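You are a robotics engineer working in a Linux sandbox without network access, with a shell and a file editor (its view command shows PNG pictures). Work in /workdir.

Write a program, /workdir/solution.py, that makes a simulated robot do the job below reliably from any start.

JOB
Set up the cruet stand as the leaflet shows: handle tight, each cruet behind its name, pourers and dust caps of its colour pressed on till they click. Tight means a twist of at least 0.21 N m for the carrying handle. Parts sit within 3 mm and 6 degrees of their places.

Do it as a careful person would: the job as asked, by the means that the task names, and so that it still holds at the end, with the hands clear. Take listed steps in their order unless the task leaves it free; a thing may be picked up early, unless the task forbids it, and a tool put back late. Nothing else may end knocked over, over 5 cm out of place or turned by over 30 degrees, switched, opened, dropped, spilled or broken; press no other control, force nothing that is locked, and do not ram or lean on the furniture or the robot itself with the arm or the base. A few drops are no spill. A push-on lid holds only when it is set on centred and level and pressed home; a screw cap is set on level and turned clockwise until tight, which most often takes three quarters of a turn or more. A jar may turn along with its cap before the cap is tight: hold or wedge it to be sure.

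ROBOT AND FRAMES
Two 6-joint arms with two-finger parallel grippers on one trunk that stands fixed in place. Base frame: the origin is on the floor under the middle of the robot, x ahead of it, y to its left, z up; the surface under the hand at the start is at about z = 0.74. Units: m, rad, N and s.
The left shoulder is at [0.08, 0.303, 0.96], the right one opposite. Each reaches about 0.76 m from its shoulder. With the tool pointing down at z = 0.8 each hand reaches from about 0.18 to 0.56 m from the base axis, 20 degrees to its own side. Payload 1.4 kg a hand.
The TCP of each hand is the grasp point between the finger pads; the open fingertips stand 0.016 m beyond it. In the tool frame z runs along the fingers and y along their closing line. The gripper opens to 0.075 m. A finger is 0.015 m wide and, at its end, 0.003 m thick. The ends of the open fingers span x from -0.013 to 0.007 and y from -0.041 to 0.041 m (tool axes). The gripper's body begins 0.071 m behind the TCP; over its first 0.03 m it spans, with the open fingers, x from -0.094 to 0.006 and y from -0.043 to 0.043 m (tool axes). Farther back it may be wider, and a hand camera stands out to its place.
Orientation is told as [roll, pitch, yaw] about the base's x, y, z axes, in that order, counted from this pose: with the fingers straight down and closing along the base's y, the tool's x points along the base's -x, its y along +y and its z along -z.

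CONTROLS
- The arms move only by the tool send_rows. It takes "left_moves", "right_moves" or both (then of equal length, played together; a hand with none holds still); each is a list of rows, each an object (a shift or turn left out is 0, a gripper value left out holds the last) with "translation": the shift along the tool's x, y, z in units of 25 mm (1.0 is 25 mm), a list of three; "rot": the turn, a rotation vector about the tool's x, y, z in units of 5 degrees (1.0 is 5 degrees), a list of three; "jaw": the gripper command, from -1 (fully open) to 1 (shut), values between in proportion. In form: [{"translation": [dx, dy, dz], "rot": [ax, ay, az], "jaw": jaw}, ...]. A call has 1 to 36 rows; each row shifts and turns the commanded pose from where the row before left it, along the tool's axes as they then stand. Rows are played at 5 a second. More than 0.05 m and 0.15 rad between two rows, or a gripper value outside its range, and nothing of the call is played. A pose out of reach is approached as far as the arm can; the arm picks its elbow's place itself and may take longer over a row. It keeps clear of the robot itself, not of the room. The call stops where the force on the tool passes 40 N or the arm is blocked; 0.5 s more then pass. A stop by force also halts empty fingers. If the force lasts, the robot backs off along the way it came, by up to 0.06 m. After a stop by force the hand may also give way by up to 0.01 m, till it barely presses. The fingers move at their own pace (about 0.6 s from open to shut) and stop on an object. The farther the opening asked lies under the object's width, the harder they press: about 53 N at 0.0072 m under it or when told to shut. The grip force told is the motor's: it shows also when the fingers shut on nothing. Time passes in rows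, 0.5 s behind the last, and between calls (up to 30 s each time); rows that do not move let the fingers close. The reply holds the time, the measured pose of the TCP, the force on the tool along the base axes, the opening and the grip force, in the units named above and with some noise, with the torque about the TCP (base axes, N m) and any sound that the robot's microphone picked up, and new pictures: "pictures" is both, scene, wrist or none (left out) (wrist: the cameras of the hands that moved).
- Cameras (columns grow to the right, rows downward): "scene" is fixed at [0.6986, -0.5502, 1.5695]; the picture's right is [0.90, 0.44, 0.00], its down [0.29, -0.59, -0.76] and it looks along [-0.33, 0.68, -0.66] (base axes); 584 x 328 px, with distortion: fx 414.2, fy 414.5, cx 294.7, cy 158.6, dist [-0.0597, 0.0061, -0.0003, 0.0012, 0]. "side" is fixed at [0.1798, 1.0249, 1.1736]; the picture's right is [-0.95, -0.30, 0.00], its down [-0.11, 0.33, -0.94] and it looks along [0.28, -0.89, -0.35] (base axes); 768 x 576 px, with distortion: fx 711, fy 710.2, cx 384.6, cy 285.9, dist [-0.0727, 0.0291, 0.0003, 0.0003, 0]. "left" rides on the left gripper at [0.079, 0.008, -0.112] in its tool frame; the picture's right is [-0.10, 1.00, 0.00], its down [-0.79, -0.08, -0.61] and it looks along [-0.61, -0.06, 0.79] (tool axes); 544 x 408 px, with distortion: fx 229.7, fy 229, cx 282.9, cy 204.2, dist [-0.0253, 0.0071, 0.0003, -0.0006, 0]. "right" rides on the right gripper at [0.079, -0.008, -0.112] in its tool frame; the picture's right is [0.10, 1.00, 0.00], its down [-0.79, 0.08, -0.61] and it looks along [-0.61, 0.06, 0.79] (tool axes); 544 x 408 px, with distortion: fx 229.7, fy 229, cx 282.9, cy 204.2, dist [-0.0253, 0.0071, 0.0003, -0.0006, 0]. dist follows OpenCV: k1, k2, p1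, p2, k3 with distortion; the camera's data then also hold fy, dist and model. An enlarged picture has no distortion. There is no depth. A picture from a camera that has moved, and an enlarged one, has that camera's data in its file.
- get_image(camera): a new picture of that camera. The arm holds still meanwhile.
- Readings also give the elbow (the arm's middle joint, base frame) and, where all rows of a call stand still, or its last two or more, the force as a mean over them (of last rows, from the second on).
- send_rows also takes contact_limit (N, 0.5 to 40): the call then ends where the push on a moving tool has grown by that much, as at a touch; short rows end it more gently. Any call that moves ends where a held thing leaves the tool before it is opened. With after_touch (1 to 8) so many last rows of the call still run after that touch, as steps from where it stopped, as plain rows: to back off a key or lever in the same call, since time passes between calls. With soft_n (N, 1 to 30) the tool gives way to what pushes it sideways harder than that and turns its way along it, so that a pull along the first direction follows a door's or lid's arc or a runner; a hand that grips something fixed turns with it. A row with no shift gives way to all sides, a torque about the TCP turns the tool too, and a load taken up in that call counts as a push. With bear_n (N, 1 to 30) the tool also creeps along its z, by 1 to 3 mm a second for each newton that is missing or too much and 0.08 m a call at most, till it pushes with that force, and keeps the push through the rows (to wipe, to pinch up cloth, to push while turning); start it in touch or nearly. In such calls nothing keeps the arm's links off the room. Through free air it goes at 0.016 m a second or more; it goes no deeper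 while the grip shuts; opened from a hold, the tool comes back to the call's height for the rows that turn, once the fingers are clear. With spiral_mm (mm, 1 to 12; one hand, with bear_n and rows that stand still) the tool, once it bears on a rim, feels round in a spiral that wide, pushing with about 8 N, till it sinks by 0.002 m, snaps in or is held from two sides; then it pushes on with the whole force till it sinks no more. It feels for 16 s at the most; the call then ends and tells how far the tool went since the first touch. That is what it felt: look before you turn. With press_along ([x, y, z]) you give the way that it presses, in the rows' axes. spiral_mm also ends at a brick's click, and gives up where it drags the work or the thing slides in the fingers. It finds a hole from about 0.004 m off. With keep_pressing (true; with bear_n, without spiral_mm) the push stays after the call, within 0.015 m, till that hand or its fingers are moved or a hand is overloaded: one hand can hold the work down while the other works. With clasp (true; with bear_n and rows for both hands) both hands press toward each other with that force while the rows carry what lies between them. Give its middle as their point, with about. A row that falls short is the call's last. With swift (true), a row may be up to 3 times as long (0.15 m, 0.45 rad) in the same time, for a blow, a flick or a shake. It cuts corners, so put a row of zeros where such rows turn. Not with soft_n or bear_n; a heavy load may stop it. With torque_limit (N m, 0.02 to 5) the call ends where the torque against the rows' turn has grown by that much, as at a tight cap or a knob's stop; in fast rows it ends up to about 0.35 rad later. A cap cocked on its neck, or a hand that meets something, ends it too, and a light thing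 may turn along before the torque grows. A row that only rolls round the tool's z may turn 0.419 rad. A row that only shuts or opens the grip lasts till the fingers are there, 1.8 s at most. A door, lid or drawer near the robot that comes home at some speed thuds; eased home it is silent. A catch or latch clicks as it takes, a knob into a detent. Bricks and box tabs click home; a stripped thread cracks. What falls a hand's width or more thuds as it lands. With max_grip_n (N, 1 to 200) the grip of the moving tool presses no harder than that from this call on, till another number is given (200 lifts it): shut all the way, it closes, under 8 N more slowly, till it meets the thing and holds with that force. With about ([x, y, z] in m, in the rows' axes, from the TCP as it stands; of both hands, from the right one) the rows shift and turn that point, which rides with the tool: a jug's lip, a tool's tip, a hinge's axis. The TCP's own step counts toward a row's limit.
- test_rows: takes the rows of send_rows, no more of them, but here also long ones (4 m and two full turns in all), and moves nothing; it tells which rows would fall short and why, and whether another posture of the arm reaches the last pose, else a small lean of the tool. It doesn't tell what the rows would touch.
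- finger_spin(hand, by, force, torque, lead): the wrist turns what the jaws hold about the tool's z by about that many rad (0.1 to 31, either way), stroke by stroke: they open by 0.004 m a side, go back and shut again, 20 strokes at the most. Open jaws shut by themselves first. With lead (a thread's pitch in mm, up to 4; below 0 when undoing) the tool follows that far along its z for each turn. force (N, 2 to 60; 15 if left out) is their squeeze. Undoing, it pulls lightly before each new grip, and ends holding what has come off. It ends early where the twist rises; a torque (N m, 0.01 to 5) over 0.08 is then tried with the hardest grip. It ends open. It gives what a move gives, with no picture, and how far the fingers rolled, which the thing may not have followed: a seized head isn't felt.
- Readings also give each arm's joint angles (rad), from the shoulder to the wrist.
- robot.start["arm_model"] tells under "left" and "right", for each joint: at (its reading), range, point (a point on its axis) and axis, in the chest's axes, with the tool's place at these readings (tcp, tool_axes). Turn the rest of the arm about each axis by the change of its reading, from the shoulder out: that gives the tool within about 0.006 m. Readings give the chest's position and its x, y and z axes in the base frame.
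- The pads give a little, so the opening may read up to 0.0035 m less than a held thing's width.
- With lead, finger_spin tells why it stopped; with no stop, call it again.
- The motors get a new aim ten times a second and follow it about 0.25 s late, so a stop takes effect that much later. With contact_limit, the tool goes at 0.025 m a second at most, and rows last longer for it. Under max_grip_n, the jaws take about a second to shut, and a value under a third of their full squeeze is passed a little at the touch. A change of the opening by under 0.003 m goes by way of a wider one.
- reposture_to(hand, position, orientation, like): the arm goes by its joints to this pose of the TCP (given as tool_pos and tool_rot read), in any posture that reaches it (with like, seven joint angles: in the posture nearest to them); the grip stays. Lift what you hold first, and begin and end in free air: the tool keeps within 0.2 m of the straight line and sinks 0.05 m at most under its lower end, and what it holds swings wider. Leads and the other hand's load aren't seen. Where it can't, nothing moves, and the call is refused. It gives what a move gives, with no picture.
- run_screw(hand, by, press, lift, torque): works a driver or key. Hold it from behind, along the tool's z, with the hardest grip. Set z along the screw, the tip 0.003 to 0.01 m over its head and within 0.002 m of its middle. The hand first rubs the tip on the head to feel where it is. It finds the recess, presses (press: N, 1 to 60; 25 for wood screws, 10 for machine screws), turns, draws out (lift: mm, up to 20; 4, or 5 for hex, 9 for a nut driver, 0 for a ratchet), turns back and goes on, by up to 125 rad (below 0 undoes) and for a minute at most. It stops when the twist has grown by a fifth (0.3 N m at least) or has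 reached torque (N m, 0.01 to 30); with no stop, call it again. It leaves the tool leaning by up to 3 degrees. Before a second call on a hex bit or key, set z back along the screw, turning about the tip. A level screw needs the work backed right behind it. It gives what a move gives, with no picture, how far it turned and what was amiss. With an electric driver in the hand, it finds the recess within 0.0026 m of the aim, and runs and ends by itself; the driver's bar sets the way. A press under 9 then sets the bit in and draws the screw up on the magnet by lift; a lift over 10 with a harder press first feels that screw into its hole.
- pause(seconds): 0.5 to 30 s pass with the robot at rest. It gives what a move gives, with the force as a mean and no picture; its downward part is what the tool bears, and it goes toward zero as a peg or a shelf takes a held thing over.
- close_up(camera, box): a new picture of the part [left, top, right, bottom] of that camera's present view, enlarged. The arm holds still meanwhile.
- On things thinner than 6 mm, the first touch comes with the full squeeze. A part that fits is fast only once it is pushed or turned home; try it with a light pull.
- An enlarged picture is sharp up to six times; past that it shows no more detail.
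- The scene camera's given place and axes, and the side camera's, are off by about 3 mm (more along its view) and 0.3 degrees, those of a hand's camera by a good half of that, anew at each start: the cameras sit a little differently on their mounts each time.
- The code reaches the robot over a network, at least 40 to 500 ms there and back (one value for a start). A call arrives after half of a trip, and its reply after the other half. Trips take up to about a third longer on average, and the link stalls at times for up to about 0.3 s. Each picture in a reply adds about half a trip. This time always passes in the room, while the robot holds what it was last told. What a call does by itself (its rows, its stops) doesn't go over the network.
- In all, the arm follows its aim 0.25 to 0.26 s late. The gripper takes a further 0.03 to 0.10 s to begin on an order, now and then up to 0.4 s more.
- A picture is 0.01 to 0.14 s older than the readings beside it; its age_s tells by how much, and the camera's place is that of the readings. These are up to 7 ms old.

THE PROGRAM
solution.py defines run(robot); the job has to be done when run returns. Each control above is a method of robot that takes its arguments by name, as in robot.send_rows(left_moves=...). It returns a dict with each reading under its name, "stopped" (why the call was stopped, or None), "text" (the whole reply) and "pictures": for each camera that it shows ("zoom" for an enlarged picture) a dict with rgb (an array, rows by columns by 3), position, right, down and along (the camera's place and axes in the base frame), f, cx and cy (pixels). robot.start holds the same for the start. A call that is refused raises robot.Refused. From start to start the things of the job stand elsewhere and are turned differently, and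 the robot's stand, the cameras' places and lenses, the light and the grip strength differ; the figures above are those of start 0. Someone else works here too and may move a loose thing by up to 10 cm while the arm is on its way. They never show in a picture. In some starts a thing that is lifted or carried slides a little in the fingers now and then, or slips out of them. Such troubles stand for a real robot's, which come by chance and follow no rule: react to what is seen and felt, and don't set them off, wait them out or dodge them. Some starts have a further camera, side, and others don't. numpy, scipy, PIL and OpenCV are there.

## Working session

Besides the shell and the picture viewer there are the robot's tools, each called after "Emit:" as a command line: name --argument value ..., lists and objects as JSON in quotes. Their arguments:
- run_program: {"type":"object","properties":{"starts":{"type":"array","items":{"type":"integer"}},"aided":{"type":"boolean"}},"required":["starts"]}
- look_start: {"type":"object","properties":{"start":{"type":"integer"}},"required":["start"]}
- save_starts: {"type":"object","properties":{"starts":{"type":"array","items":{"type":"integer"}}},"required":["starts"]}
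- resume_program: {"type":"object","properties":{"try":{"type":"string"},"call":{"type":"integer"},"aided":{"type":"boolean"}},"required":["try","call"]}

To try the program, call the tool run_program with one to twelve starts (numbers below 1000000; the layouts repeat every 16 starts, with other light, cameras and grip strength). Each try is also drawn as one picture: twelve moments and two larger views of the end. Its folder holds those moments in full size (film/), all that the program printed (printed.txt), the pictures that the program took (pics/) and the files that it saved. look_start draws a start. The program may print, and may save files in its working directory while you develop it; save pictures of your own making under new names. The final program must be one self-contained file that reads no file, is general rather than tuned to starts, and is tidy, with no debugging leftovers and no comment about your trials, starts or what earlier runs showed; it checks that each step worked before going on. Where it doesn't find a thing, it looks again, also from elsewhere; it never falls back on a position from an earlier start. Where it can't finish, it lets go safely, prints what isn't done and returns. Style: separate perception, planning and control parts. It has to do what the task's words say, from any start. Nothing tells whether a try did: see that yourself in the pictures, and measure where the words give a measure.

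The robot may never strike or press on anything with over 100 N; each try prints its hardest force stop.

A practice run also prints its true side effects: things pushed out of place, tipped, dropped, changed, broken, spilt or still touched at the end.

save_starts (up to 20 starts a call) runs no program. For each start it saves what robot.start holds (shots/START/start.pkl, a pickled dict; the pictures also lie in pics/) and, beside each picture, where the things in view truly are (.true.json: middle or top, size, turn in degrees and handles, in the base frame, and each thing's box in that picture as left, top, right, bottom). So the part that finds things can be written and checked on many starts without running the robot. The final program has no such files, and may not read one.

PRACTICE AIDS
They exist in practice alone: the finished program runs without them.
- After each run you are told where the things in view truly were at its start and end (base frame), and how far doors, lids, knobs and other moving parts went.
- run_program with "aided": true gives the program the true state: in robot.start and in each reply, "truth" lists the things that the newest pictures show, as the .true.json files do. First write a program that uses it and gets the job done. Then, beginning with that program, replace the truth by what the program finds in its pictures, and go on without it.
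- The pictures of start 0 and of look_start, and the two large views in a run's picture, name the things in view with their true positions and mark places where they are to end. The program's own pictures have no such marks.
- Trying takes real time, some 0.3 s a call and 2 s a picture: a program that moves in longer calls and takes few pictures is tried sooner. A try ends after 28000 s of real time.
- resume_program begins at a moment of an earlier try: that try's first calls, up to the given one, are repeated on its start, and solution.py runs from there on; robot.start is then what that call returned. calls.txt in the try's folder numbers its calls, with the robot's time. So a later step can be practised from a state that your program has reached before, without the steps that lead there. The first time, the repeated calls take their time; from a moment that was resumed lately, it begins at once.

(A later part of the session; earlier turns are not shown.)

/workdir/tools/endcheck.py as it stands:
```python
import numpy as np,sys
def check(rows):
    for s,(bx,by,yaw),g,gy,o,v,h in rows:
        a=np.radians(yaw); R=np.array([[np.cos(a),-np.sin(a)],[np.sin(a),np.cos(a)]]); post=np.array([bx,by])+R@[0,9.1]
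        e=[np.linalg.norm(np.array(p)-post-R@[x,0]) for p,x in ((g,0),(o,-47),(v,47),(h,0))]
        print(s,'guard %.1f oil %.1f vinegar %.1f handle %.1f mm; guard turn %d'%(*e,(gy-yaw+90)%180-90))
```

View /workdir/v/a.jpg

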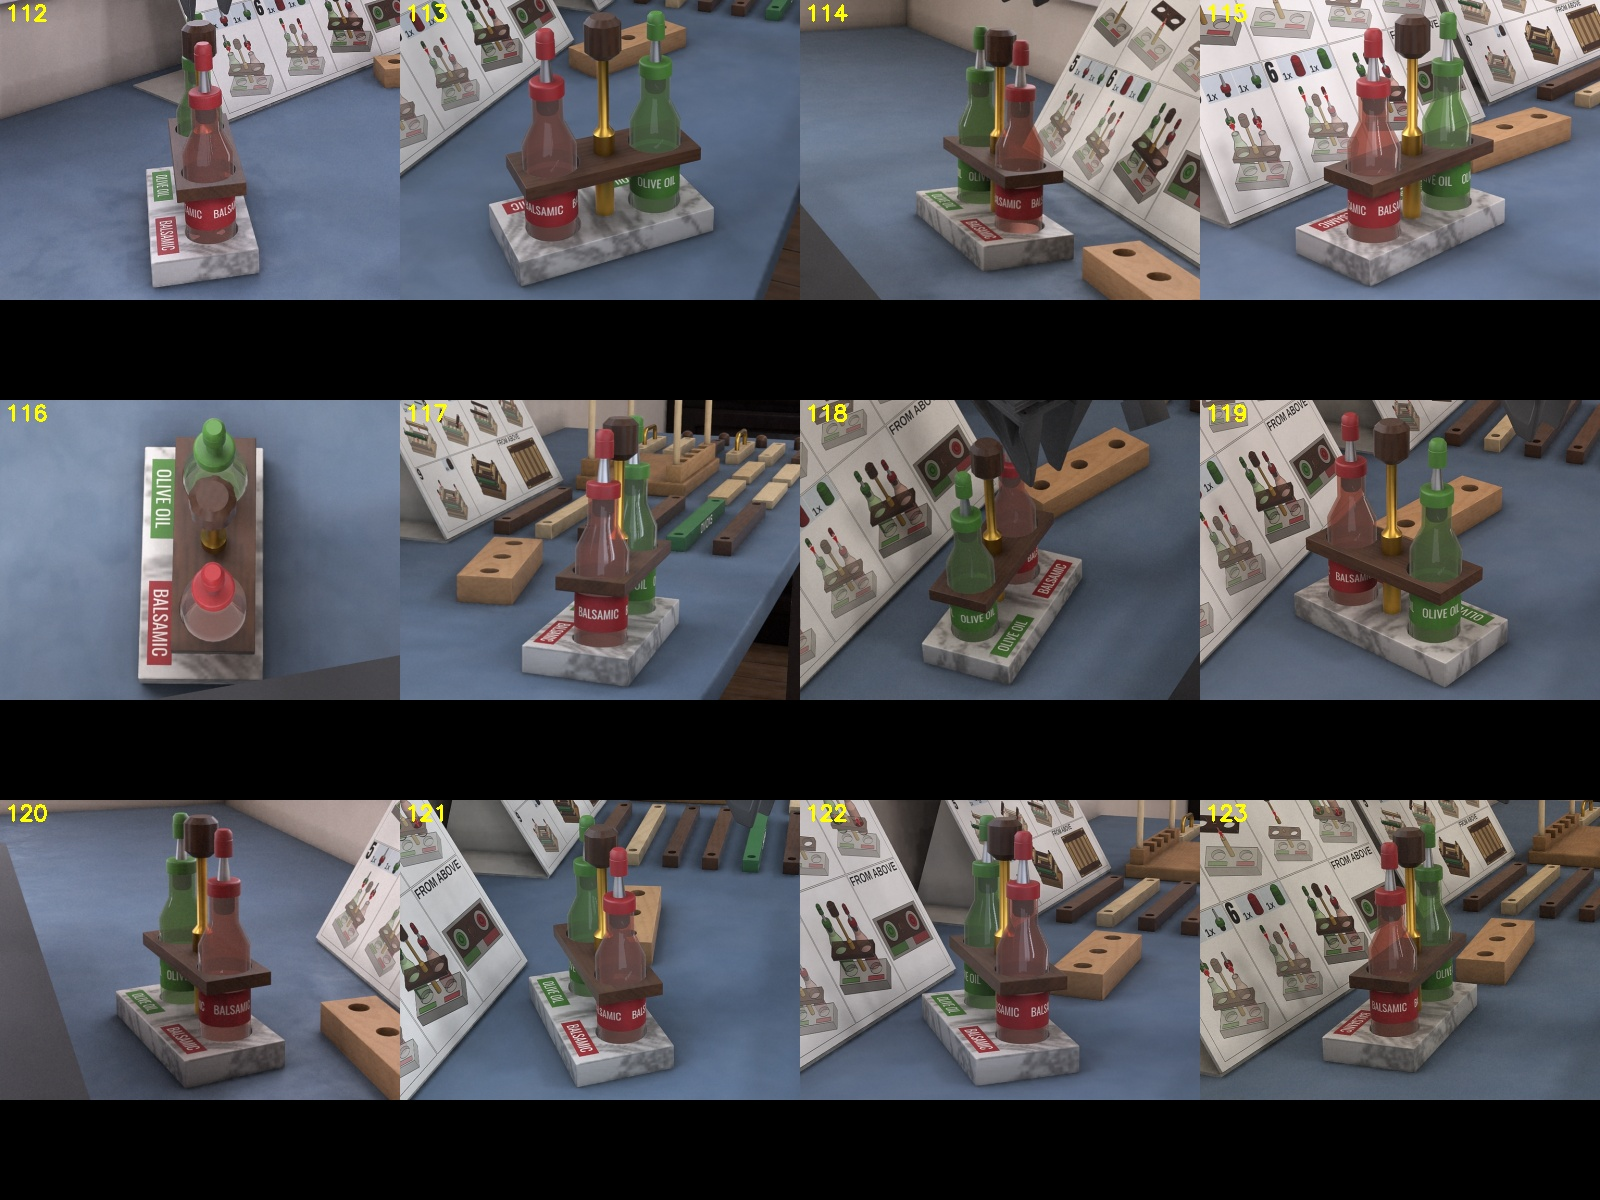

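Emit:
run_program --starts '[124,125,126,127,140,141,142,143,144,145,147,149]'

```text
start 124: the program ran to its end; ended at 649 s after 461 calls; force stops 0; side effects: none; picture: runs/029_start124/film.png
truly, at the start (base frame, m): marble base middle [0.518, 0.106, 0.787], turned -78.0 degrees; walnut guard middle [0.337, 0.174, 0.746], turned -89.0 degrees; oil cruet middle [0.546, 0.3, 0.804], turned 148.0 degrees; vinegar cruet middle [0.43, 0.393, 0.804], turned 119.0 degrees; carrying handle middle [0.506, -0.187, 0.806], turned -109.0 degrees; green pourer middle [0.526, -0.131, 0.783], turned -109.0 degrees; green dust cap middle [0.426, -0.028, 0.751], turned -143.0 degrees; red pourer middle [0.545, -0.076, 0.783], turned -109.0 degrees; red dust cap middle [0.363, 0.0, 0.751], turned -90.0 degrees; long dark slat middle [0.325, -0.448, 0.749], turned -90.0 degrees; green name slat middle [0.38, -0.448, 0.749], turned -90.0 degrees; long dark slat middle [0.435, -0.448, 0.749], turned -90.0 degrees; long dark slat middle [0.49, -0.448, 0.749], turned -90.0 degrees; floor board middle [0.325, -0.673, 0.747], turned -90.0 degrees; floor board middle [0.387, -0.673, 0.747], turned -90.0 degrees; long pale slat middle [0.545, -0.448, 0.749], turned -90.0 degrees
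truly, at the end (base frame, m): marble base middle [0.517, 0.106, 0.787], turned -78.0 degrees; walnut guard middle [0.526, 0.107, 0.816], turned -78.0 degrees; oil cruet middle [0.517, 0.154, 0.82], turned 71.0 degrees; vinegar cruet middle [0.536, 0.061, 0.82], turned 92.0 degrees; carrying handle middle [0.526, 0.108, 0.882], turned -29.0 degrees; green pourer middle [0.517, 0.154, 0.899], turned -126.0 degrees; green dust cap middle [0.517, 0.154, 0.927], turned -148.0 degrees; red pourer middle [0.536, 0.061, 0.899], turned -48.0 degrees; red dust cap middle [0.536, 0.061, 0.927], turned -78.0 degrees; long dark slat middle [0.325, -0.448, 0.749], turned -90.0 degrees; green name slat middle [0.38, -0.448, 0.749], turned -90.0 degrees; peg block middle [0.525, -0.131, 0.754], turned -109.0 degrees; long dark slat middle [0.435, -0.448, 0.749], turned -90.0 degrees; long dark slat middle [0.49, -0.448, 0.749], turned -90.0 degrees; long pale slat middle [0.545, -0.448, 0.749], turned -90.0 degrees; leaflet middle [0.698, 0.145, 0.873], turned -91.0 degrees
The cruet stand is set up.

start 125: the program ran to its end; ended at 763 s after 450 calls; force stops 0; side effects: none; picture: runs/029_start125/film.png
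truly, at the start (base frame, m): marble base middle [0.458, 0.137, 0.787], turned -88.0 degrees; walnut guard middle [0.359, 0.101, 0.746], turned -92.0 degrees; oil cruet middle [0.436, 0.325, 0.804], turned 25.0 degrees; vinegar cruet middle [0.371, 0.408, 0.804], turned -179.0 degrees; carrying handle middle [0.52, -0.167, 0.806], turned -78.0 degrees; green pourer middle [0.507, -0.108, 0.783], turned -78.0 degrees; green dust cap middle [0.395, -0.039, 0.751], turned -15.0 degrees; red pourer middle [0.494, -0.052, 0.783], turned -78.0 degrees; red dust cap middle [0.313, -0.108, 0.751], turned -115.0 degrees; long dark slat middle [0.275, -0.448, 0.749], turned -90.0 degrees; green name slat middle [0.33, -0.448, 0.749], turned -90.0 degrees; long dark slat middle [0.385, -0.448, 0.749], turned -90.0 degrees; long dark slat middle [0.44, -0.448, 0.749], turned -90.0 degrees; long pale slat middle [0.495, -0.448, 0.749], turned -90.0 degrees; floor board middle [0.275, -0.673, 0.747], turned -90.0 degrees; floor board middle [0.337, -0.673, 0.747], turned -90.0 degrees
truly, at the end (base frame, m): marble base middle [0.458, 0.136, 0.787], turned -87.0 degrees; walnut guard middle [0.467, 0.137, 0.816], turned -87.0 degrees; oil cruet middle [0.465, 0.183, 0.82], turned -61.0 degrees; vinegar cruet middle [0.468, 0.09, 0.82], turned 154.0 degrees; carrying handle middle [0.467, 0.137, 0.882], turned 16.0 degrees; green pourer middle [0.465, 0.183, 0.899], turned -94.0 degrees; green dust cap middle [0.465, 0.183, 0.927], turned 10.0 degrees; red pourer middle [0.468, 0.09, 0.899], turned -35.0 degrees; red dust cap middle [0.468, 0.09, 0.927], turned -162.0 degrees; long dark slat middle [0.275, -0.448, 0.749], turned -90.0 degrees; green name slat middle [0.33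, -0.448, 0.749], turned -90.0 degrees; long dark slat middle [0.385, -0.448, 0.749], turned -90.0 degrees; peg block middle [0.506, -0.11, 0.754], turned -78.0 degrees; long dark slat middle [0.44, -0.448, 0.749], turned -90.0 degrees; long pale slat middle [0.495, -0.448, 0.749], turned -90.0 degrees; leaflet middle [0.672, 0.132, 0.873], turned -92.0 degrees
The cruet stand is set up.

start 126: the program ran to its end; ended at 698 s after 517 calls; force stops 0; side effects: none; picture: runs/029_start126/film.png
truly, at the start (base frame, m): marble base middle [0.54, 0.034, 0.787], turned 92.0 degrees; walnut guard middle [0.322, -0.115, 0.746], turned -135.0 degrees; oil cruet middle [0.706, 0.101, 0.804], turned -152.0 degrees; vinegar cruet middle [0.748, 0.227, 0.804], turned -21.0 degrees; carrying handle middle [0.392, -0.248, 0.806], turned -132.0 degrees; green pourer middle [0.432, -0.204, 0.783], turned -132.0 degrees; green dust cap middle [0.359, 0.006, 0.751], turned -119.0 degrees; red pourer middle [0.471, -0.16, 0.783], turned -132.0 degrees; red dust cap middle [0.408, -0.131, 0.751], turned -121.0 degrees; peg block middle [0.431, -0.205, 0.754], turned -132.0 degrees; green name slat middle [0.093, -0.373, 0.749], turned -135.0 degrees; long dark slat middle [0.054, -0.334, 0.749], turned -135.0 degrees; long dark slat middle [0.132, -0.412, 0.749], turned -135.0 degrees; long dark slat middle [0.171, -0.451, 0.749], turned -135.0 degrees; long pale slat middle [0.21, -0.49, 0.749], turned -135.0 degrees
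truly, at the end (base frame, m): marble base middle [0.539, 0.034, 0.787], turned 92.0 degrees; walnut guard middle [0.53, 0.034, 0.816], turned -88.0 degrees; oil cruet middle [0.532, -0.013, 0.82], turned -98.0 degrees; vinegar cruet middle [0.529, 0.08, 0.82], turned -97.0 degrees; carrying handle middle [0.53, 0.034, 0.882], turned -56.0 degrees; green pourer middle [0.532, -0.013, 0.899], turned -69.0 degrees; green dust cap middle [0.532, -0.013, 0.927], turned -107.0 degrees; red pourer middle [0.529, 0.08, 0.899], turned -130.0 degrees; red dust cap middle [0.529, 0.08, 0.927], turned 171.0 degrees; peg block middle [0.43, -0.204, 0.754], turned -132.0 degrees; long dark slat middle [0.132, -0.412, 0.749], turned -135.0 degrees; green name slat middle [0.093, -0.373, 0.749], turned -135.0 degrees; long dark slat middle [0.171, -0.451, 0.749], turned -135.0 degrees; long dark slat middle [0.054, -0.334, 0.749], turned -135.0 degrees; long pale slat middle [0.21, -0.49, 0.749], turned -135.0 degrees; long dark slat middle [0.249, -0.529, 0.749], turned -135.0 degrees
The cruet stand is set up.

start 127: the program ran to its end; ended at 774 s after 521 calls; force stops 0; side effects: none; picture: runs/029_start127/film.png
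truly, at the start (base frame, m): marble base middle [0.512, 0.073, 0.787], turned 159.0 degrees; walnut guard middle [0.349, 0.009, 0.746], turned -91.0 degrees; oil cruet middle [0.512, 0.241, 0.804], turned -61.0 degrees; vinegar cruet middle [0.504, 0.312, 0.804], turned -94.0 degrees; carrying handle middle [0.539, -0.241, 0.806], turned -110.0 degrees; green pourer middle [0.559, -0.184, 0.783], turned -110.0 degrees; green dust cap middle [0.56, -0.029, 0.751], turned -128.0 degrees; red pourer middle [0.578, -0.129, 0.783], turned -110.0 degrees; red dust cap middle [0.472, -0.192, 0.751], turned -118.0 degrees; long dark slat middle [0.375, -0.498, 0.749], turned -90.0 degrees; green name slat middle [0.43, -0.498, 0.749], turned -90.0 degrees; long dark slat middle [0.485, -0.498, 0.749], turned -90.0 degrees; floor board middle [0.375, -0.723, 0.747], turned -90.0 degrees; long dark slat middle [0.54, -0.498, 0.749], turned -90.0 degrees; floor board middle [0.437, -0.723, 0.747], turned -90.0 degrees; long pale slat middle [0.595, -0.498, 0.749], turned -90.0 degrees
truly, at the end (base frame, m): marble base middle [0.512, 0.072, 0.787], turned 159.0 degrees; walnut guard middle [0.509, 0.064, 0.816], turned -21.0 degrees; oil cruet middle [0.553, 0.047, 0.82], turned -2.0 degrees; vinegar cruet middle [0.465, 0.081, 0.82], turned -115.0 degrees; carrying handle middle [0.509, 0.064, 0.882], turned -43.0 degrees; green pourer middle [0.553, 0.047, 0.899], turned -23.0 degrees; green dust cap middle [0.553, 0.047, 0.927], turned -111.0 degrees; red pourer middle [0.465, 0.081, 0.899], turned -100.0 degrees; red dust cap middle [0.465, 0.081, 0.927], turned -88.0 degrees; peg block middle [0.555, -0.188, 0.754], turned -110.0 degrees; long dark slat middle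 [0.375, -0.498, 0.749], turned -90.0 degrees; green name slat middle [0.43, -0.498, 0.749], turned -90.0 degrees; long dark slat middle [0.485, -0.498, 0.749], turned -90.0 degrees
The cruet stand is set up.

start 140: the program ran to its end; ended at 804 s after 466 calls; force stops 0; side effects: none; picture: runs/029_start140/film.png
truly, at the start (base frame, m): marble base middle [0.518, 0.106, 0.787], turned -78.0 degrees; walnut guard middle [0.337, 0.174, 0.746], turned -89.0 degrees; oil cruet middle [0.546, 0.3, 0.804], turned 148.0 degrees; vinegar cruet middle [0.43, 0.393, 0.804], turned 119.0 degrees; carrying handle middle [0.506, -0.187, 0.806], turned -109.0 degrees; green pourer middle [0.526, -0.131, 0.783], turned -109.0 degrees; green dust cap middle [0.426, -0.028, 0.751], turned -143.0 degrees; red pourer middle [0.545, -0.076, 0.783], turned -109.0 degrees; red dust cap middle [0.363, 0.0, 0.751], turned -90.0 degrees; long dark slat middle [0.325, -0.448, 0.749], turned -90.0 degrees; green name slat middle [0.38, -0.448, 0.749], turned -90.0 degrees; long dark slat middle [0.435, -0.448, 0.749], turned -90.0 degrees; long dark slat middle [0.49, -0.448, 0.749], turned -90.0 degrees; floor board middle [0.325, -0.673, 0.747], turned -90.0 degrees; floor board middle [0.387, -0.673, 0.747], turned -90.0 degrees; long pale slat middle [0.545, -0.448, 0.749], turned -90.0 degrees
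truly, at the end (base frame, m): marble base middle [0.518, 0.106, 0.787], turned -78.0 degrees; walnut guard middle [0.527, 0.108, 0.816], turned -79.0 degrees; oil cruet middle [0.517, 0.154, 0.82], turned 73.0 degrees; vinegar cruet middle [0.537, 0.063, 0.82], turned 94.0 degrees; carrying handle middle [0.527, 0.108, 0.882], turned -26.0 degrees; green pourer middle [0.517, 0.154, 0.899], turned -107.0 degrees; green dust cap middle [0.517, 0.154, 0.927], turned -141.0 degrees; red pourer middle [0.537, 0.063, 0.899], turned -48.0 degrees; red dust cap middle [0.537, 0.063, 0.927], turned -89.0 degrees; long dark slat middle [0.325, -0.448, 0.749], turned -90.0 degrees; green name slat middle [0.38, -0.448, 0.749], turned -90.0 degrees; peg block middle [0.525, -0.132, 0.754], turned -109.0 degrees; long dark slat middle [0.435, -0.448, 0.749], turned -90.0 degrees; long dark slat middle [0.49, -0.448, 0.749], turned -90.0 degrees; long pale slat middle [0.545, -0.448, 0.749], turned -90.0 degrees; leaflet middle [0.698, 0.145, 0.873], turned -91.0 degrees
The cruet stand is set up.

start 141: the program ran to its end; ended at 718 s after 503 calls; force stops 0; side effects: none; picture: runs/029_start141/film.png
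truly, at the start (base frame, m): marble base middle [0.458, 0.137, 0.787], turned -88.0 degrees; walnut guard middle [0.359, 0.101, 0.746], turned -92.0 degrees; oil cruet middle [0.436, 0.325, 0.804], turned 25.0 degrees; vinegar cruet middle [0.371, 0.408, 0.804], turned -179.0 degrees; carrying handle middle [0.52, -0.167, 0.806], turned -78.0 degrees; green pourer middle [0.507, -0.108, 0.783], turned -78.0 degrees; green dust cap middle [0.395, -0.039, 0.751], turned -15.0 degrees; red pourer middle [0.494, -0.052, 0.783], turned -78.0 degrees; red dust cap middle [0.313, -0.108, 0.751], turned -115.0 degrees; peg block middle [0.507, -0.11, 0.754], turned -78.0 degrees; leaflet middle [0.672, 0.132, 0.873], turned -92.0 degrees; green name slat middle [0.33, -0.448, 0.749], turned -90.0 degrees; long dark slat middle [0.275, -0.448, 0.749], turned -90.0 degrees; long dark slat middle [0.385, -0.448, 0.749], turned -90.0 degrees; long dark slat middle [0.44, -0.448, 0.749], turned -90.0 degrees
truly, at the end (base frame, m): marble base middle [0.451, 0.135, 0.787], turned -92.0 degrees; walnut guard middle [0.46, 0.135, 0.816], turned -92.0 degrees; oil cruet middle [0.462, 0.182, 0.82], turned -55.0 degrees; vinegar cruet middle [0.459, 0.088, 0.82], turned 150.0 degrees; carrying handle middle [0.46, 0.134, 0.882], turned 11.0 degrees; green pourer middle [0.462, 0.182, 0.899], turned -87.0 degrees; green dust cap middle [0.462, 0.182, 0.927], turned 27.0 degrees; red pourer middle [0.459, 0.088, 0.899], turned -19.0 degrees; red dust cap middle [0.459, 0.088, 0.927], turned -128.0 degrees; long dark slat middle [0.275, -0.448, 0.749], turned -90.0 degrees; green name slat middle [0.33, -0.448, 0.749], turned -90.0 degrees; long dark slat middle [0.385, -0.448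, 0.749], turned -90.0 degrees; peg block middle [0.504, -0.11, 0.754], turned -77.0 degrees; long dark slat middle [0.44, -0.448, 0.749], turned -90.0 degrees; long pale slat middle [0.495, -0.448, 0.749], turned -90.0 degrees; leaflet middle [0.672, 0.132, 0.873], turned -92.0 degrees
The cruet stand is set up.

start 142: the program ran to its end; ended at 740 s after 502 calls; force stops 0; side effects: none; picture: runs/029_start142/film.png
truly, at the start (base frame, m): marble base middle [0.54, 0.034, 0.787], turned 92.0 degrees; walnut guard middle [0.322, -0.115, 0.746], turned -135.0 degrees; oil cruet middle [0.706, 0.101, 0.804], turned -152.0 degrees; vinegar cruet middle [0.748, 0.227, 0.804], turned -21.0 degrees; carrying handle middle [0.392, -0.248, 0.806], turned -132.0 degrees; green pourer middle [0.432, -0.204, 0.783], turned -132.0 degrees; green dust cap middle [0.359, 0.006, 0.751], turned -119.0 degrees; red pourer middle [0.471, -0.16, 0.783], turned -132.0 degrees; red dust cap middle [0.408, -0.131, 0.751], turned -121.0 degrees; peg block middle [0.431, -0.205, 0.754], turned -132.0 degrees; green name slat middle [0.093, -0.373, 0.749], turned -135.0 degrees; long dark slat middle [0.132, -0.412, 0.749], turned -135.0 degrees; long dark slat middle [0.171, -0.451, 0.749], turned -135.0 degrees; long pale slat middle [0.21, -0.49, 0.749], turned -135.0 degrees
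truly, at the end (base frame, m): marble base middle [0.54, 0.034, 0.787], turned 92.0 degrees; walnut guard middle [0.531, 0.033, 0.816], turned -88.0 degrees; oil cruet middle [0.532, -0.013, 0.82], turned -102.0 degrees; vinegar cruet middle [0.53, 0.081, 0.82], turned -97.0 degrees; carrying handle middle [0.531, 0.034, 0.882], turned -55.0 degrees; green pourer middle [0.532, -0.013, 0.899], turned -74.0 degrees; green dust cap middle [0.532, -0.013, 0.927], turned -109.0 degrees; red pourer middle [0.53, 0.081, 0.899], turned -100.0 degrees; red dust cap middle [0.53, 0.081, 0.927], turned -148.0 degrees; peg block middle [0.43, -0.204, 0.754], turned -132.0 degrees; long dark slat middle [0.132, -0.412, 0.749], turned -135.0 degrees; green name slat middle [0.093, -0.373, 0.749], turned -135.0 degrees; long dark slat middle [0.171, -0.451, 0.749], turned -135.0 degrees; long dark slat middle [0.054, -0.334, 0.749], turned -135.0 degrees; long pale slat middle [0.21, -0.49, 0.749], turned -135.0 degrees; long dark slat middle [0.249, -0.529, 0.749], turned -135.0 degrees
The cruet stand is set up.

start 143: the program ran to its end; ended at 703 s after 526 calls; force stops 0; side effects: none; picture: runs/029_start143/film.png
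truly, at the start (base frame, m): marble base middle [0.512, 0.073, 0.787], turned 159.0 degrees; walnut guard middle [0.349, 0.009, 0.746], turned -91.0 degrees; oil cruet middle [0.512, 0.241, 0.804], turned -61.0 degrees; vinegar cruet middle [0.504, 0.312, 0.804], turned -94.0 degrees; carrying handle middle [0.539, -0.241, 0.806], turned -110.0 degrees; green pourer middle [0.559, -0.184, 0.783], turned -110.0 degrees; green dust cap middle [0.56, -0.029, 0.751], turned -128.0 degrees; red pourer middle [0.578, -0.129, 0.783], turned -110.0 degrees; red dust cap middle [0.472, -0.192, 0.751], turned -118.0 degrees; peg block middle [0.558, -0.186, 0.754], turned -110.0 degrees; long dark slat middle [0.375, -0.498, 0.749], turned -90.0 degrees; green name slat middle [0.43, -0.498, 0.749], turned -90.0 degrees
truly, at the end (base frame, m): marble base middle [0.512, 0.072, 0.787], turned 159.0 degrees; walnut guard middle [0.509, 0.064, 0.816], turned -21.0 degrees; oil cruet middle [0.554, 0.047, 0.82], turned -6.0 degrees; vinegar cruet middle [0.465, 0.081, 0.82], turned -115.0 degrees; carrying handle middle [0.509, 0.064, 0.882], turned -55.0 degrees; green pourer middle [0.554, 0.047, 0.899], turned -23.0 degrees; green dust cap middle [0.554, 0.047, 0.927], turned -111.0 degrees; red pourer middle [0.465, 0.081, 0.899], turned -100.0 degrees; red dust cap middle [0.465, 0.081, 0.927], turned -68.0 degrees; peg block middle [0.557, -0.187, 0.754], turned -110.0 degrees; long dark slat middle [0.375, -0.498, 0.749], turned -90.0 degrees; green name slat middle [0.43, -0.498, 0.749], turned -90.0 degrees; long dark slat middle [0.485, -0.498, 0.749], turned -90.0 degrees
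The cruet stand is set up.

start 144: the program ran to its end; ended at 893 s after 464 calls; force stops 0; side effects: none; picture: runs/029_start144/film.png
truly, at the start (base frame, m): marble base middle [0.461, 0.498, 0.787], turned 145.0 degrees; walnut guard middle [0.45, 0.211, 0.746], turned -122.0 degrees; oil cruet middle [0.56, 0.168, 0.804], turned -105.0 degrees; vinegar cruet middle [0.463, 0.348, 0.804], turned -157.0 degrees; carrying handle middle [0.502, -0.039, 0.806], turned -124.0 degrees; green pourer middle [0.535, 0.011, 0.783], turned -124.0 degrees; green dust cap middle [0.381, -0.004, 0.751], turned -64.0 degrees; red pourer middle [0.568, 0.06, 0.783], turned -124.0 degrees; red dust cap middle [0.301, -0.086, 0.751], turned -112.0 degrees; peg block middle [0.534, 0.01, 0.754], turned -124.0 degrees
truly, at the end (base frame, m): marble base middle [0.461, 0.497, 0.787], turned 146.0 degrees; walnut guard middle [0.456, 0.49, 0.816], turned 145.0 degrees; oil cruet middle [0.495, 0.464, 0.82], turned -19.0 degrees; vinegar cruet middle [0.416, 0.517, 0.82], turned 169.0 degrees; carrying handle middle [0.455, 0.49, 0.882], turned -19.0 degrees; green pourer middle [0.495, 0.464, 0.899], turned -31.0 degrees; green dust cap middle [0.495, 0.464, 0.927], turned -68.0 degrees; red pourer middle [0.416, 0.517, 0.899], turned -150.0 degrees; red dust cap middle [0.416, 0.517, 0.927], turned 74.0 degrees; long dark slat middle [0.325, -0.448, 0.749], turned -90.0 degrees; green name slat middle [0.38, -0.448, 0.749], turned -90.0 degrees; long dark slat middle [0.435, -0.448, 0.749], turned -90.0 degrees; long dark slat middle [0.49, -0.448, 0.749], turned -90.0 degrees; long pale slat middle [0.545, -0.448, 0.749], turned -90.0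 degrees; peg block middle [0.533, 0.011, 0.754], turned -125.0 degrees
The cruet stand is set up.

start 145: the program ran to its end; ended at 863 s after 546 calls; force stops 0; side effects: none; picture: runs/029_start145/film.png
truly, at the start (base frame, m): marble base middle [0.399, 0.166, 0.787], turned 47.0 degrees; walnut guard middle [0.376, -0.017, 0.746], turned -168.0 degrees; oil cruet middle [0.557, 0.09, 0.804], turned -79.0 degrees; vinegar cruet middle [0.569, 0.206, 0.804], turned -50.0 degrees; carrying handle middle [0.507, -0.267, 0.806], turned -115.0 degrees; green pourer middle [0.533, -0.212, 0.783], turned -115.0 degrees; green dust cap middle [0.42, -0.142, 0.751], turned -15.0 degrees; red pourer middle [0.557, -0.16, 0.783], turned -115.0 degrees; red dust cap middle [0.386, -0.222, 0.751], turned -103.0 degrees; long dark slat middle [0.325, -0.548, 0.749], turned -90.0 degrees; green name slat middle [0.38, -0.548, 0.749], turned -90.0 degrees; long dark slat middle [0.435, -0.548, 0.749], turned -90.0 degrees; long dark slat middle [0.49, -0.548, 0.749], turned -90.0 degrees; long pale slat middle [0.545, -0.548, 0.749], turned -90.0 degrees; floor board middle [0.325, -0.773, 0.747], turned -90.0 degrees; floor board middle [0.387, -0.773, 0.747], turned -90.0 degrees
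truly, at the end (base frame, m): marble base middle [0.398, 0.167, 0.787], turned 47.0 degrees; walnut guard middle [0.392, 0.173, 0.816], turned -133.0 degrees; oil cruet middle [0.359, 0.138, 0.82], turned -32.0 degrees; vinegar cruet middle [0.423, 0.206, 0.82], turned -172.0 degrees; carrying handle middle [0.392, 0.173, 0.882], turned -49.0 degrees; green pourer middle [0.359, 0.138, 0.899], turned -68.0 degrees; green dust cap middle [0.359, 0.138, 0.927], turned 35.0 degrees; red pourer middle [0.423, 0.206, 0.899], turned -148.0 degrees; red dust cap middle [0.423, 0.206, 0.927], turned -119.0 degrees; peg block middle [0.529, -0.213, 0.754], turned -115.0 degrees; long dark slat middle [0.325, -0.548, 0.749], turned -90.0 degrees; green name slat middle [0.38, -0.548, 0.749], turned -90.0 degrees; long dark slat middle [0.435, -0.548, 0.749], turned -90.0 degrees
The cruet stand is set up.

start 147: the program ran to its end; ended at 808 s after 564 calls; force stops 0; side effects: none; picture: runs/029_start147/film.png
truly, at the start (base frame, m): marble base middle [0.492, 0.035, 0.787], turned 84.0 degrees; walnut guard middle [0.367, 0.075, 0.746], turned 75.0 degrees; oil cruet middle [0.658, 0.215, 0.804], turned 160.0 degrees; vinegar cruet middle [0.567, 0.243, 0.804], turned -116.0 degrees; carrying handle middle [0.529, -0.28, 0.806], turned -101.0 degrees; green pourer middle [0.54, -0.221, 0.783], turned -101.0 degrees; green dust cap middle [0.432, -0.083, 0.751], turned -87.0 degrees; red pourer middle [0.55, -0.164, 0.783], turned -101.0 degrees; red dust cap middle [0.345, -0.215, 0.751], turned -130.0 degrees; peg block middle [0.539, -0.223, 0.754], turned -101.0 degrees; long dark slat middle [0.325, -0.548, 0.749], turned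 -90.0 degrees; green name slat middle [0.38, -0.548, 0.749], turned -90.0 degrees; long dark slat middle [0.435, -0.548, 0.749], turned -90.0 degrees; leaflet middle [0.717, -0.096, 0.873], turned -92.0 degrees; long dark slat middle [0.49, -0.548, 0.749], turned -90.0 degrees
truly, at the end (base frame, m): marble base middle [0.492, 0.035, 0.787], turned 83.0 degrees; walnut guard middle [0.483, 0.036, 0.816], turned 83.0 degrees; oil cruet middle [0.476, -0.01, 0.82], turned -178.0 degrees; vinegar cruet middle [0.487, 0.083, 0.82], turned 161.0 degrees; carrying handle middle [0.483, 0.036, 0.882], turned -37.0 degrees; green pourer middle [0.476, -0.01, 0.899], turned -20.0 degrees; green dust cap middle [0.476, -0.01, 0.927], turned -95.0 degrees; red pourer middle [0.487, 0.083, 0.899], turned -115.0 degrees; red dust cap middle [0.487, 0.083, 0.927], turned -74.0 degrees; peg block middle [0.538, -0.223, 0.754], turned -101.0 degrees; long dark slat middle [0.325, -0.548, 0.749], turned -90.0 degrees; green name slat middle [0.38, -0.548, 0.749], turned -90.0 degrees
guard: the guard is not where it was
guard: stopped in row 5 (right hand): the held thing left the tool; the commanded pose is now the measured one
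The cruet stand is set up.

start 149: the program ran to its end; ended at 617 s after 449 calls; force stops 0; side effects: none; picture: runs/029_start149/film.png
truly, at the start (base frame, m): marble base middle [0.406, -0.073, 0.787], turned 91.0 degrees; walnut guard middle [0.42, 0.242, 0.746], turned -66.0 degrees; oil cruet middle [0.544, 0.213, 0.804], turned 168.0 degrees; vinegar cruet middle [0.538, 0.334, 0.804], turned 160.0 degrees; carrying handle middle [0.579, -0.288, 0.806], turned -80.0 degrees; green pourer middle [0.569, -0.229, 0.783], turned -80.0 degrees; green dust cap middle [0.482, -0.156, 0.751], turned 79.0 degrees; red pourer middle [0.559, -0.172, 0.783], turned -80.0 degrees; red dust cap middle [0.547, -0.078, 0.751], turned 128.0 degrees; peg block middle [0.569, -0.231, 0.754], turned -80.0 degrees; long dark slat middle [0.375, -0.548, 0.749], turned -90.0 degrees; green name slat middle [0.43, -0.548, 0.749], turned -90.0 degrees; long dark slat middle [0.485, -0.548, 0.749], turned -90.0 degrees
truly, at the end (base frame, m): marble base middle [0.405, -0.073, 0.787], turned 90.0 degrees; walnut guard middle [0.396, -0.073, 0.816], turned -90.0 degrees; oil cruet middle [0.395, -0.12, 0.82], turned -173.0 degrees; vinegar cruet middle [0.397, -0.025, 0.82], turned 70.0 degrees; carrying handle middle [0.396, -0.073, 0.882], turned 1.0 degrees; green pourer middle [0.395, -0.12, 0.899], turned 21.0 degrees; green dust cap middle [0.395, -0.12, 0.927], turned 79.0 degrees; red pourer middle [0.397, -0.025, 0.899], turned 29.0 degrees; red dust cap middle [0.397, -0.025, 0.927], turned 97.0 degrees; peg block middle [0.567, -0.232, 0.754], turned -80.0 degrees; long dark slat middle [0.375, -0.548, 0.749], turned -90.0 degrees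; green name slat middle [0.43, -0.548, 0.749], turned -90.0 degrees
The cruet stand is set up.
```

```bash
cd /workdir/tools && python - <<'E'
from endcheck import check
check([(124,(517,106,-78),(526,107),-78,(517,154),(536,61),(526,108)),
(125,(458,136,-87),(467,137),-87,(465,183),(468,90),(467,137)),
(126,(539,34,92),(530,34),-88,(532,-13),(529,80),(530,34)),
(127,(512,72,159),(509,64),-21,(553,47),(465,81),(509,64)),
(140,(518,106,-78),(527,108),-79,(517,154),(537,63),(527,108)),
(141,(451,135,-92),(460,135),-92,(462,182),(459,88),(460,134)),
(142,(540,34,92),(531,33),-88,(532,-13),(530,81),(531,34)),
(143,(512,72,159),(509,64),-21,(554,47),(465,81),(509,64)),
(144,(461,497,146),(456,490),145,(495,464),(416,517),(455,490)),
(145,(398,167,47),(392,173),-133,(359,138),(423,206),(392,173)),
(147,(492,35,83),(483,36),83,(476,-10),(487,83),(483,36)),
(149,(405,-73,90),(396,-73),-90,(395,-120),(397,-25),(396,-73))])
E
cd ..; cmp solution.py runs/029_start147/solution.py && echo same; python - <<'E'
import glob,cv2,numpy as np
T=[]
for d in sorted(glob.glob('/workdir/runs/029_start*')):
    fs=sorted(glob.glob(d+'/pics/*.png')+glob.glob(d+'/pics/*.jpg'))
    im=cv2.imread(fs[-3]); s=min(400/im.shape[1],300/im.shape[0]); im=cv2.resize(im,None,fx=s,fy=s,interpolation=cv2.INTER_AREA)
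    t=np.zeros((300,400,3),np.uint8); t[:im.shape[0],:im.shape[1]]=im; cv2.putText(t,d[-3:],(5,20),0,.7,(0,255,255),2); T.append(t)
cv2.imwrite('/workdir/v/a.jpg',np.vstack([np.hstack(T[i:i+4]) for i in range(0,12,4)]))
E
sed -n 25,110p runs/029_start147/calls.txt | awk '{printf "%s:%s:%s ",$1,$2,substr($4,1,5)}'; ls runs/029_start147/pics | grep png | sed -n 20,75p | tr '\n' ' '
```

```text
124 guard 0.9 oil 0.9 vinegar 1.0 handle 0.1 mm; guard turn 0
125 guard 0.5 oil 0.6 vinegar 1.6 handle 0.5 mm; guard turn 0
126 guard 0.3 oil 0.5 vinegar 1.0 handle 0.3 mm; guard turn 0
127 guard 0.6 oil 0.5 vinegar 0.7 handle 0.6 mm; guard turn 0
140 guard 0.1 oil 0.2 vinegar 1.1 handle 0.1 mm; guard turn -1
141 guard 0.3 oil 0.4 vinegar 0.6 handle 0.7 mm; guard turn 0
142 guard 0.7 oil 0.6 vinegar 0.8 handle 0.3 mm; guard turn 0
143 guard 0.6 oil 1.4 vinegar 0.7 handle 0.6 mm; guard turn 0
144 guard 0.6 oil 0.8 vinegar 1.6 handle 1.1 mm; guard turn -1
145 guard 0.7 oil 0.9 vinegar 1.6 handle 0.7 mm; guard turn 0
147 guard 0.1 oil 1.4 vinegar 1.7 handle 0.1 mm; guard turn 0
149 guard 0.1 oil 0.9 vinegar 1.5 handle 0.1 mm; guard turn 0
same
25:33.6:get_i 26:51.1:send_ 27:51.9:send_ 28:55.9:send_ 29:56.0:get_i 30:58.3:send_ 31:58.4:close 32:59.8:send_ 33:59.9:close 34:61.3:send_ 35:62.3:send_ 36:64.1:send_ 37:64.2:get_i 38:64.3:get_i 39:64.5:get_i 40:64.6:get_i 41:68.6:get_i 42:68.7:get_i 43:68.8:get_i 44:69.0:get_i 45:95.5:close 46:95.6:close 47:95.8:close 48:102.7:send_ 49:103.5:send_ 50:107.7:send_ 51:107.8:get_i 52:110.1:send_ 53:110.2:close 54:111.7:send_ 55:112.5:send_ 56:113.3:send_ 57:113.4:close 58:114.6:send_ 59:115.4:send_ 60:116.2:send_ 61:117.0:send_ 62:118.5:send_ 63:121.1:send_ 64:122.1:send_ 65:123.2:send_ 66:125.0:send_ 67:125.1:get_i 68:125.2:get_i 69:125.4:get_i 70:125.6:get_i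 71:129.3:get_i 72:129.4:get_i 73:129.6:get_i 74:129.7:get_i 75:146.3:close 76:146.4:close 77:146.5:close 78:153.4:send_ 79:154.2:send_ 80:158.8:send_ 81:158.8:get_i 82:161.2:send_ 83:161.3:close 84:162.6:send_ 85:163.4:send_ 86:164.2:send_ 87:164.3:close 88:165.4:send_ 89:166.2:send_ 90:167.7:send_ 91:169.3:send_ 92:169.4:close 93:170.8:send_ 94:172.8:send_ 95:173.8:send_ 96:177.1:send_ 97:177.2:close 98:177.5:close 99:178.6:send_ 100:179.6:send_ 101:179.7:close 102:180.1:close 103:181.2:send_ 104:182.0:send_ 105:182.8:send_ 106:183.6:send_ 107:184.4:send_ 108:185.2:send_ 109:186.0:send_ 110:186.8:send_ 026_right.png 028_zoom.png 029_right.png 035_left.png 038_zoom.png 040_zoom.png 045_scene.png 046_side.png 047_left.png 048_right.png 049_scene.png 050_side.png 051_left.png 052_right.png 053_zoom.png 055_zoom.png 056_zoom.png 061_right.png 064_zoom.png 068_zoom.png 080_scene.png 081_side.png 082_left.png 083_right.png 084_scene.png 085_side.png 086_left.png 087_right.png 088_zoom.png 090_zoom.png 091_zoom.png 096_left.png 098_zoom.png 103_zoom.png 108_zoom.png 114_zoom.png 115_zoom.png 118_zoom.png 119_zoom.png 132_zoom.png 133_zoom.png 138_zoom.png 139_zoom.png 144_right.png 146_zoom.png 150_zoom.png 155_zoom.png 161_zoom.png 162_zoom.png 165_zoom.png 166_zoom.png 175_zoom.png 176_zoom.png 182_zoom.png 183_zoom.png 200_zoom.png 
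```

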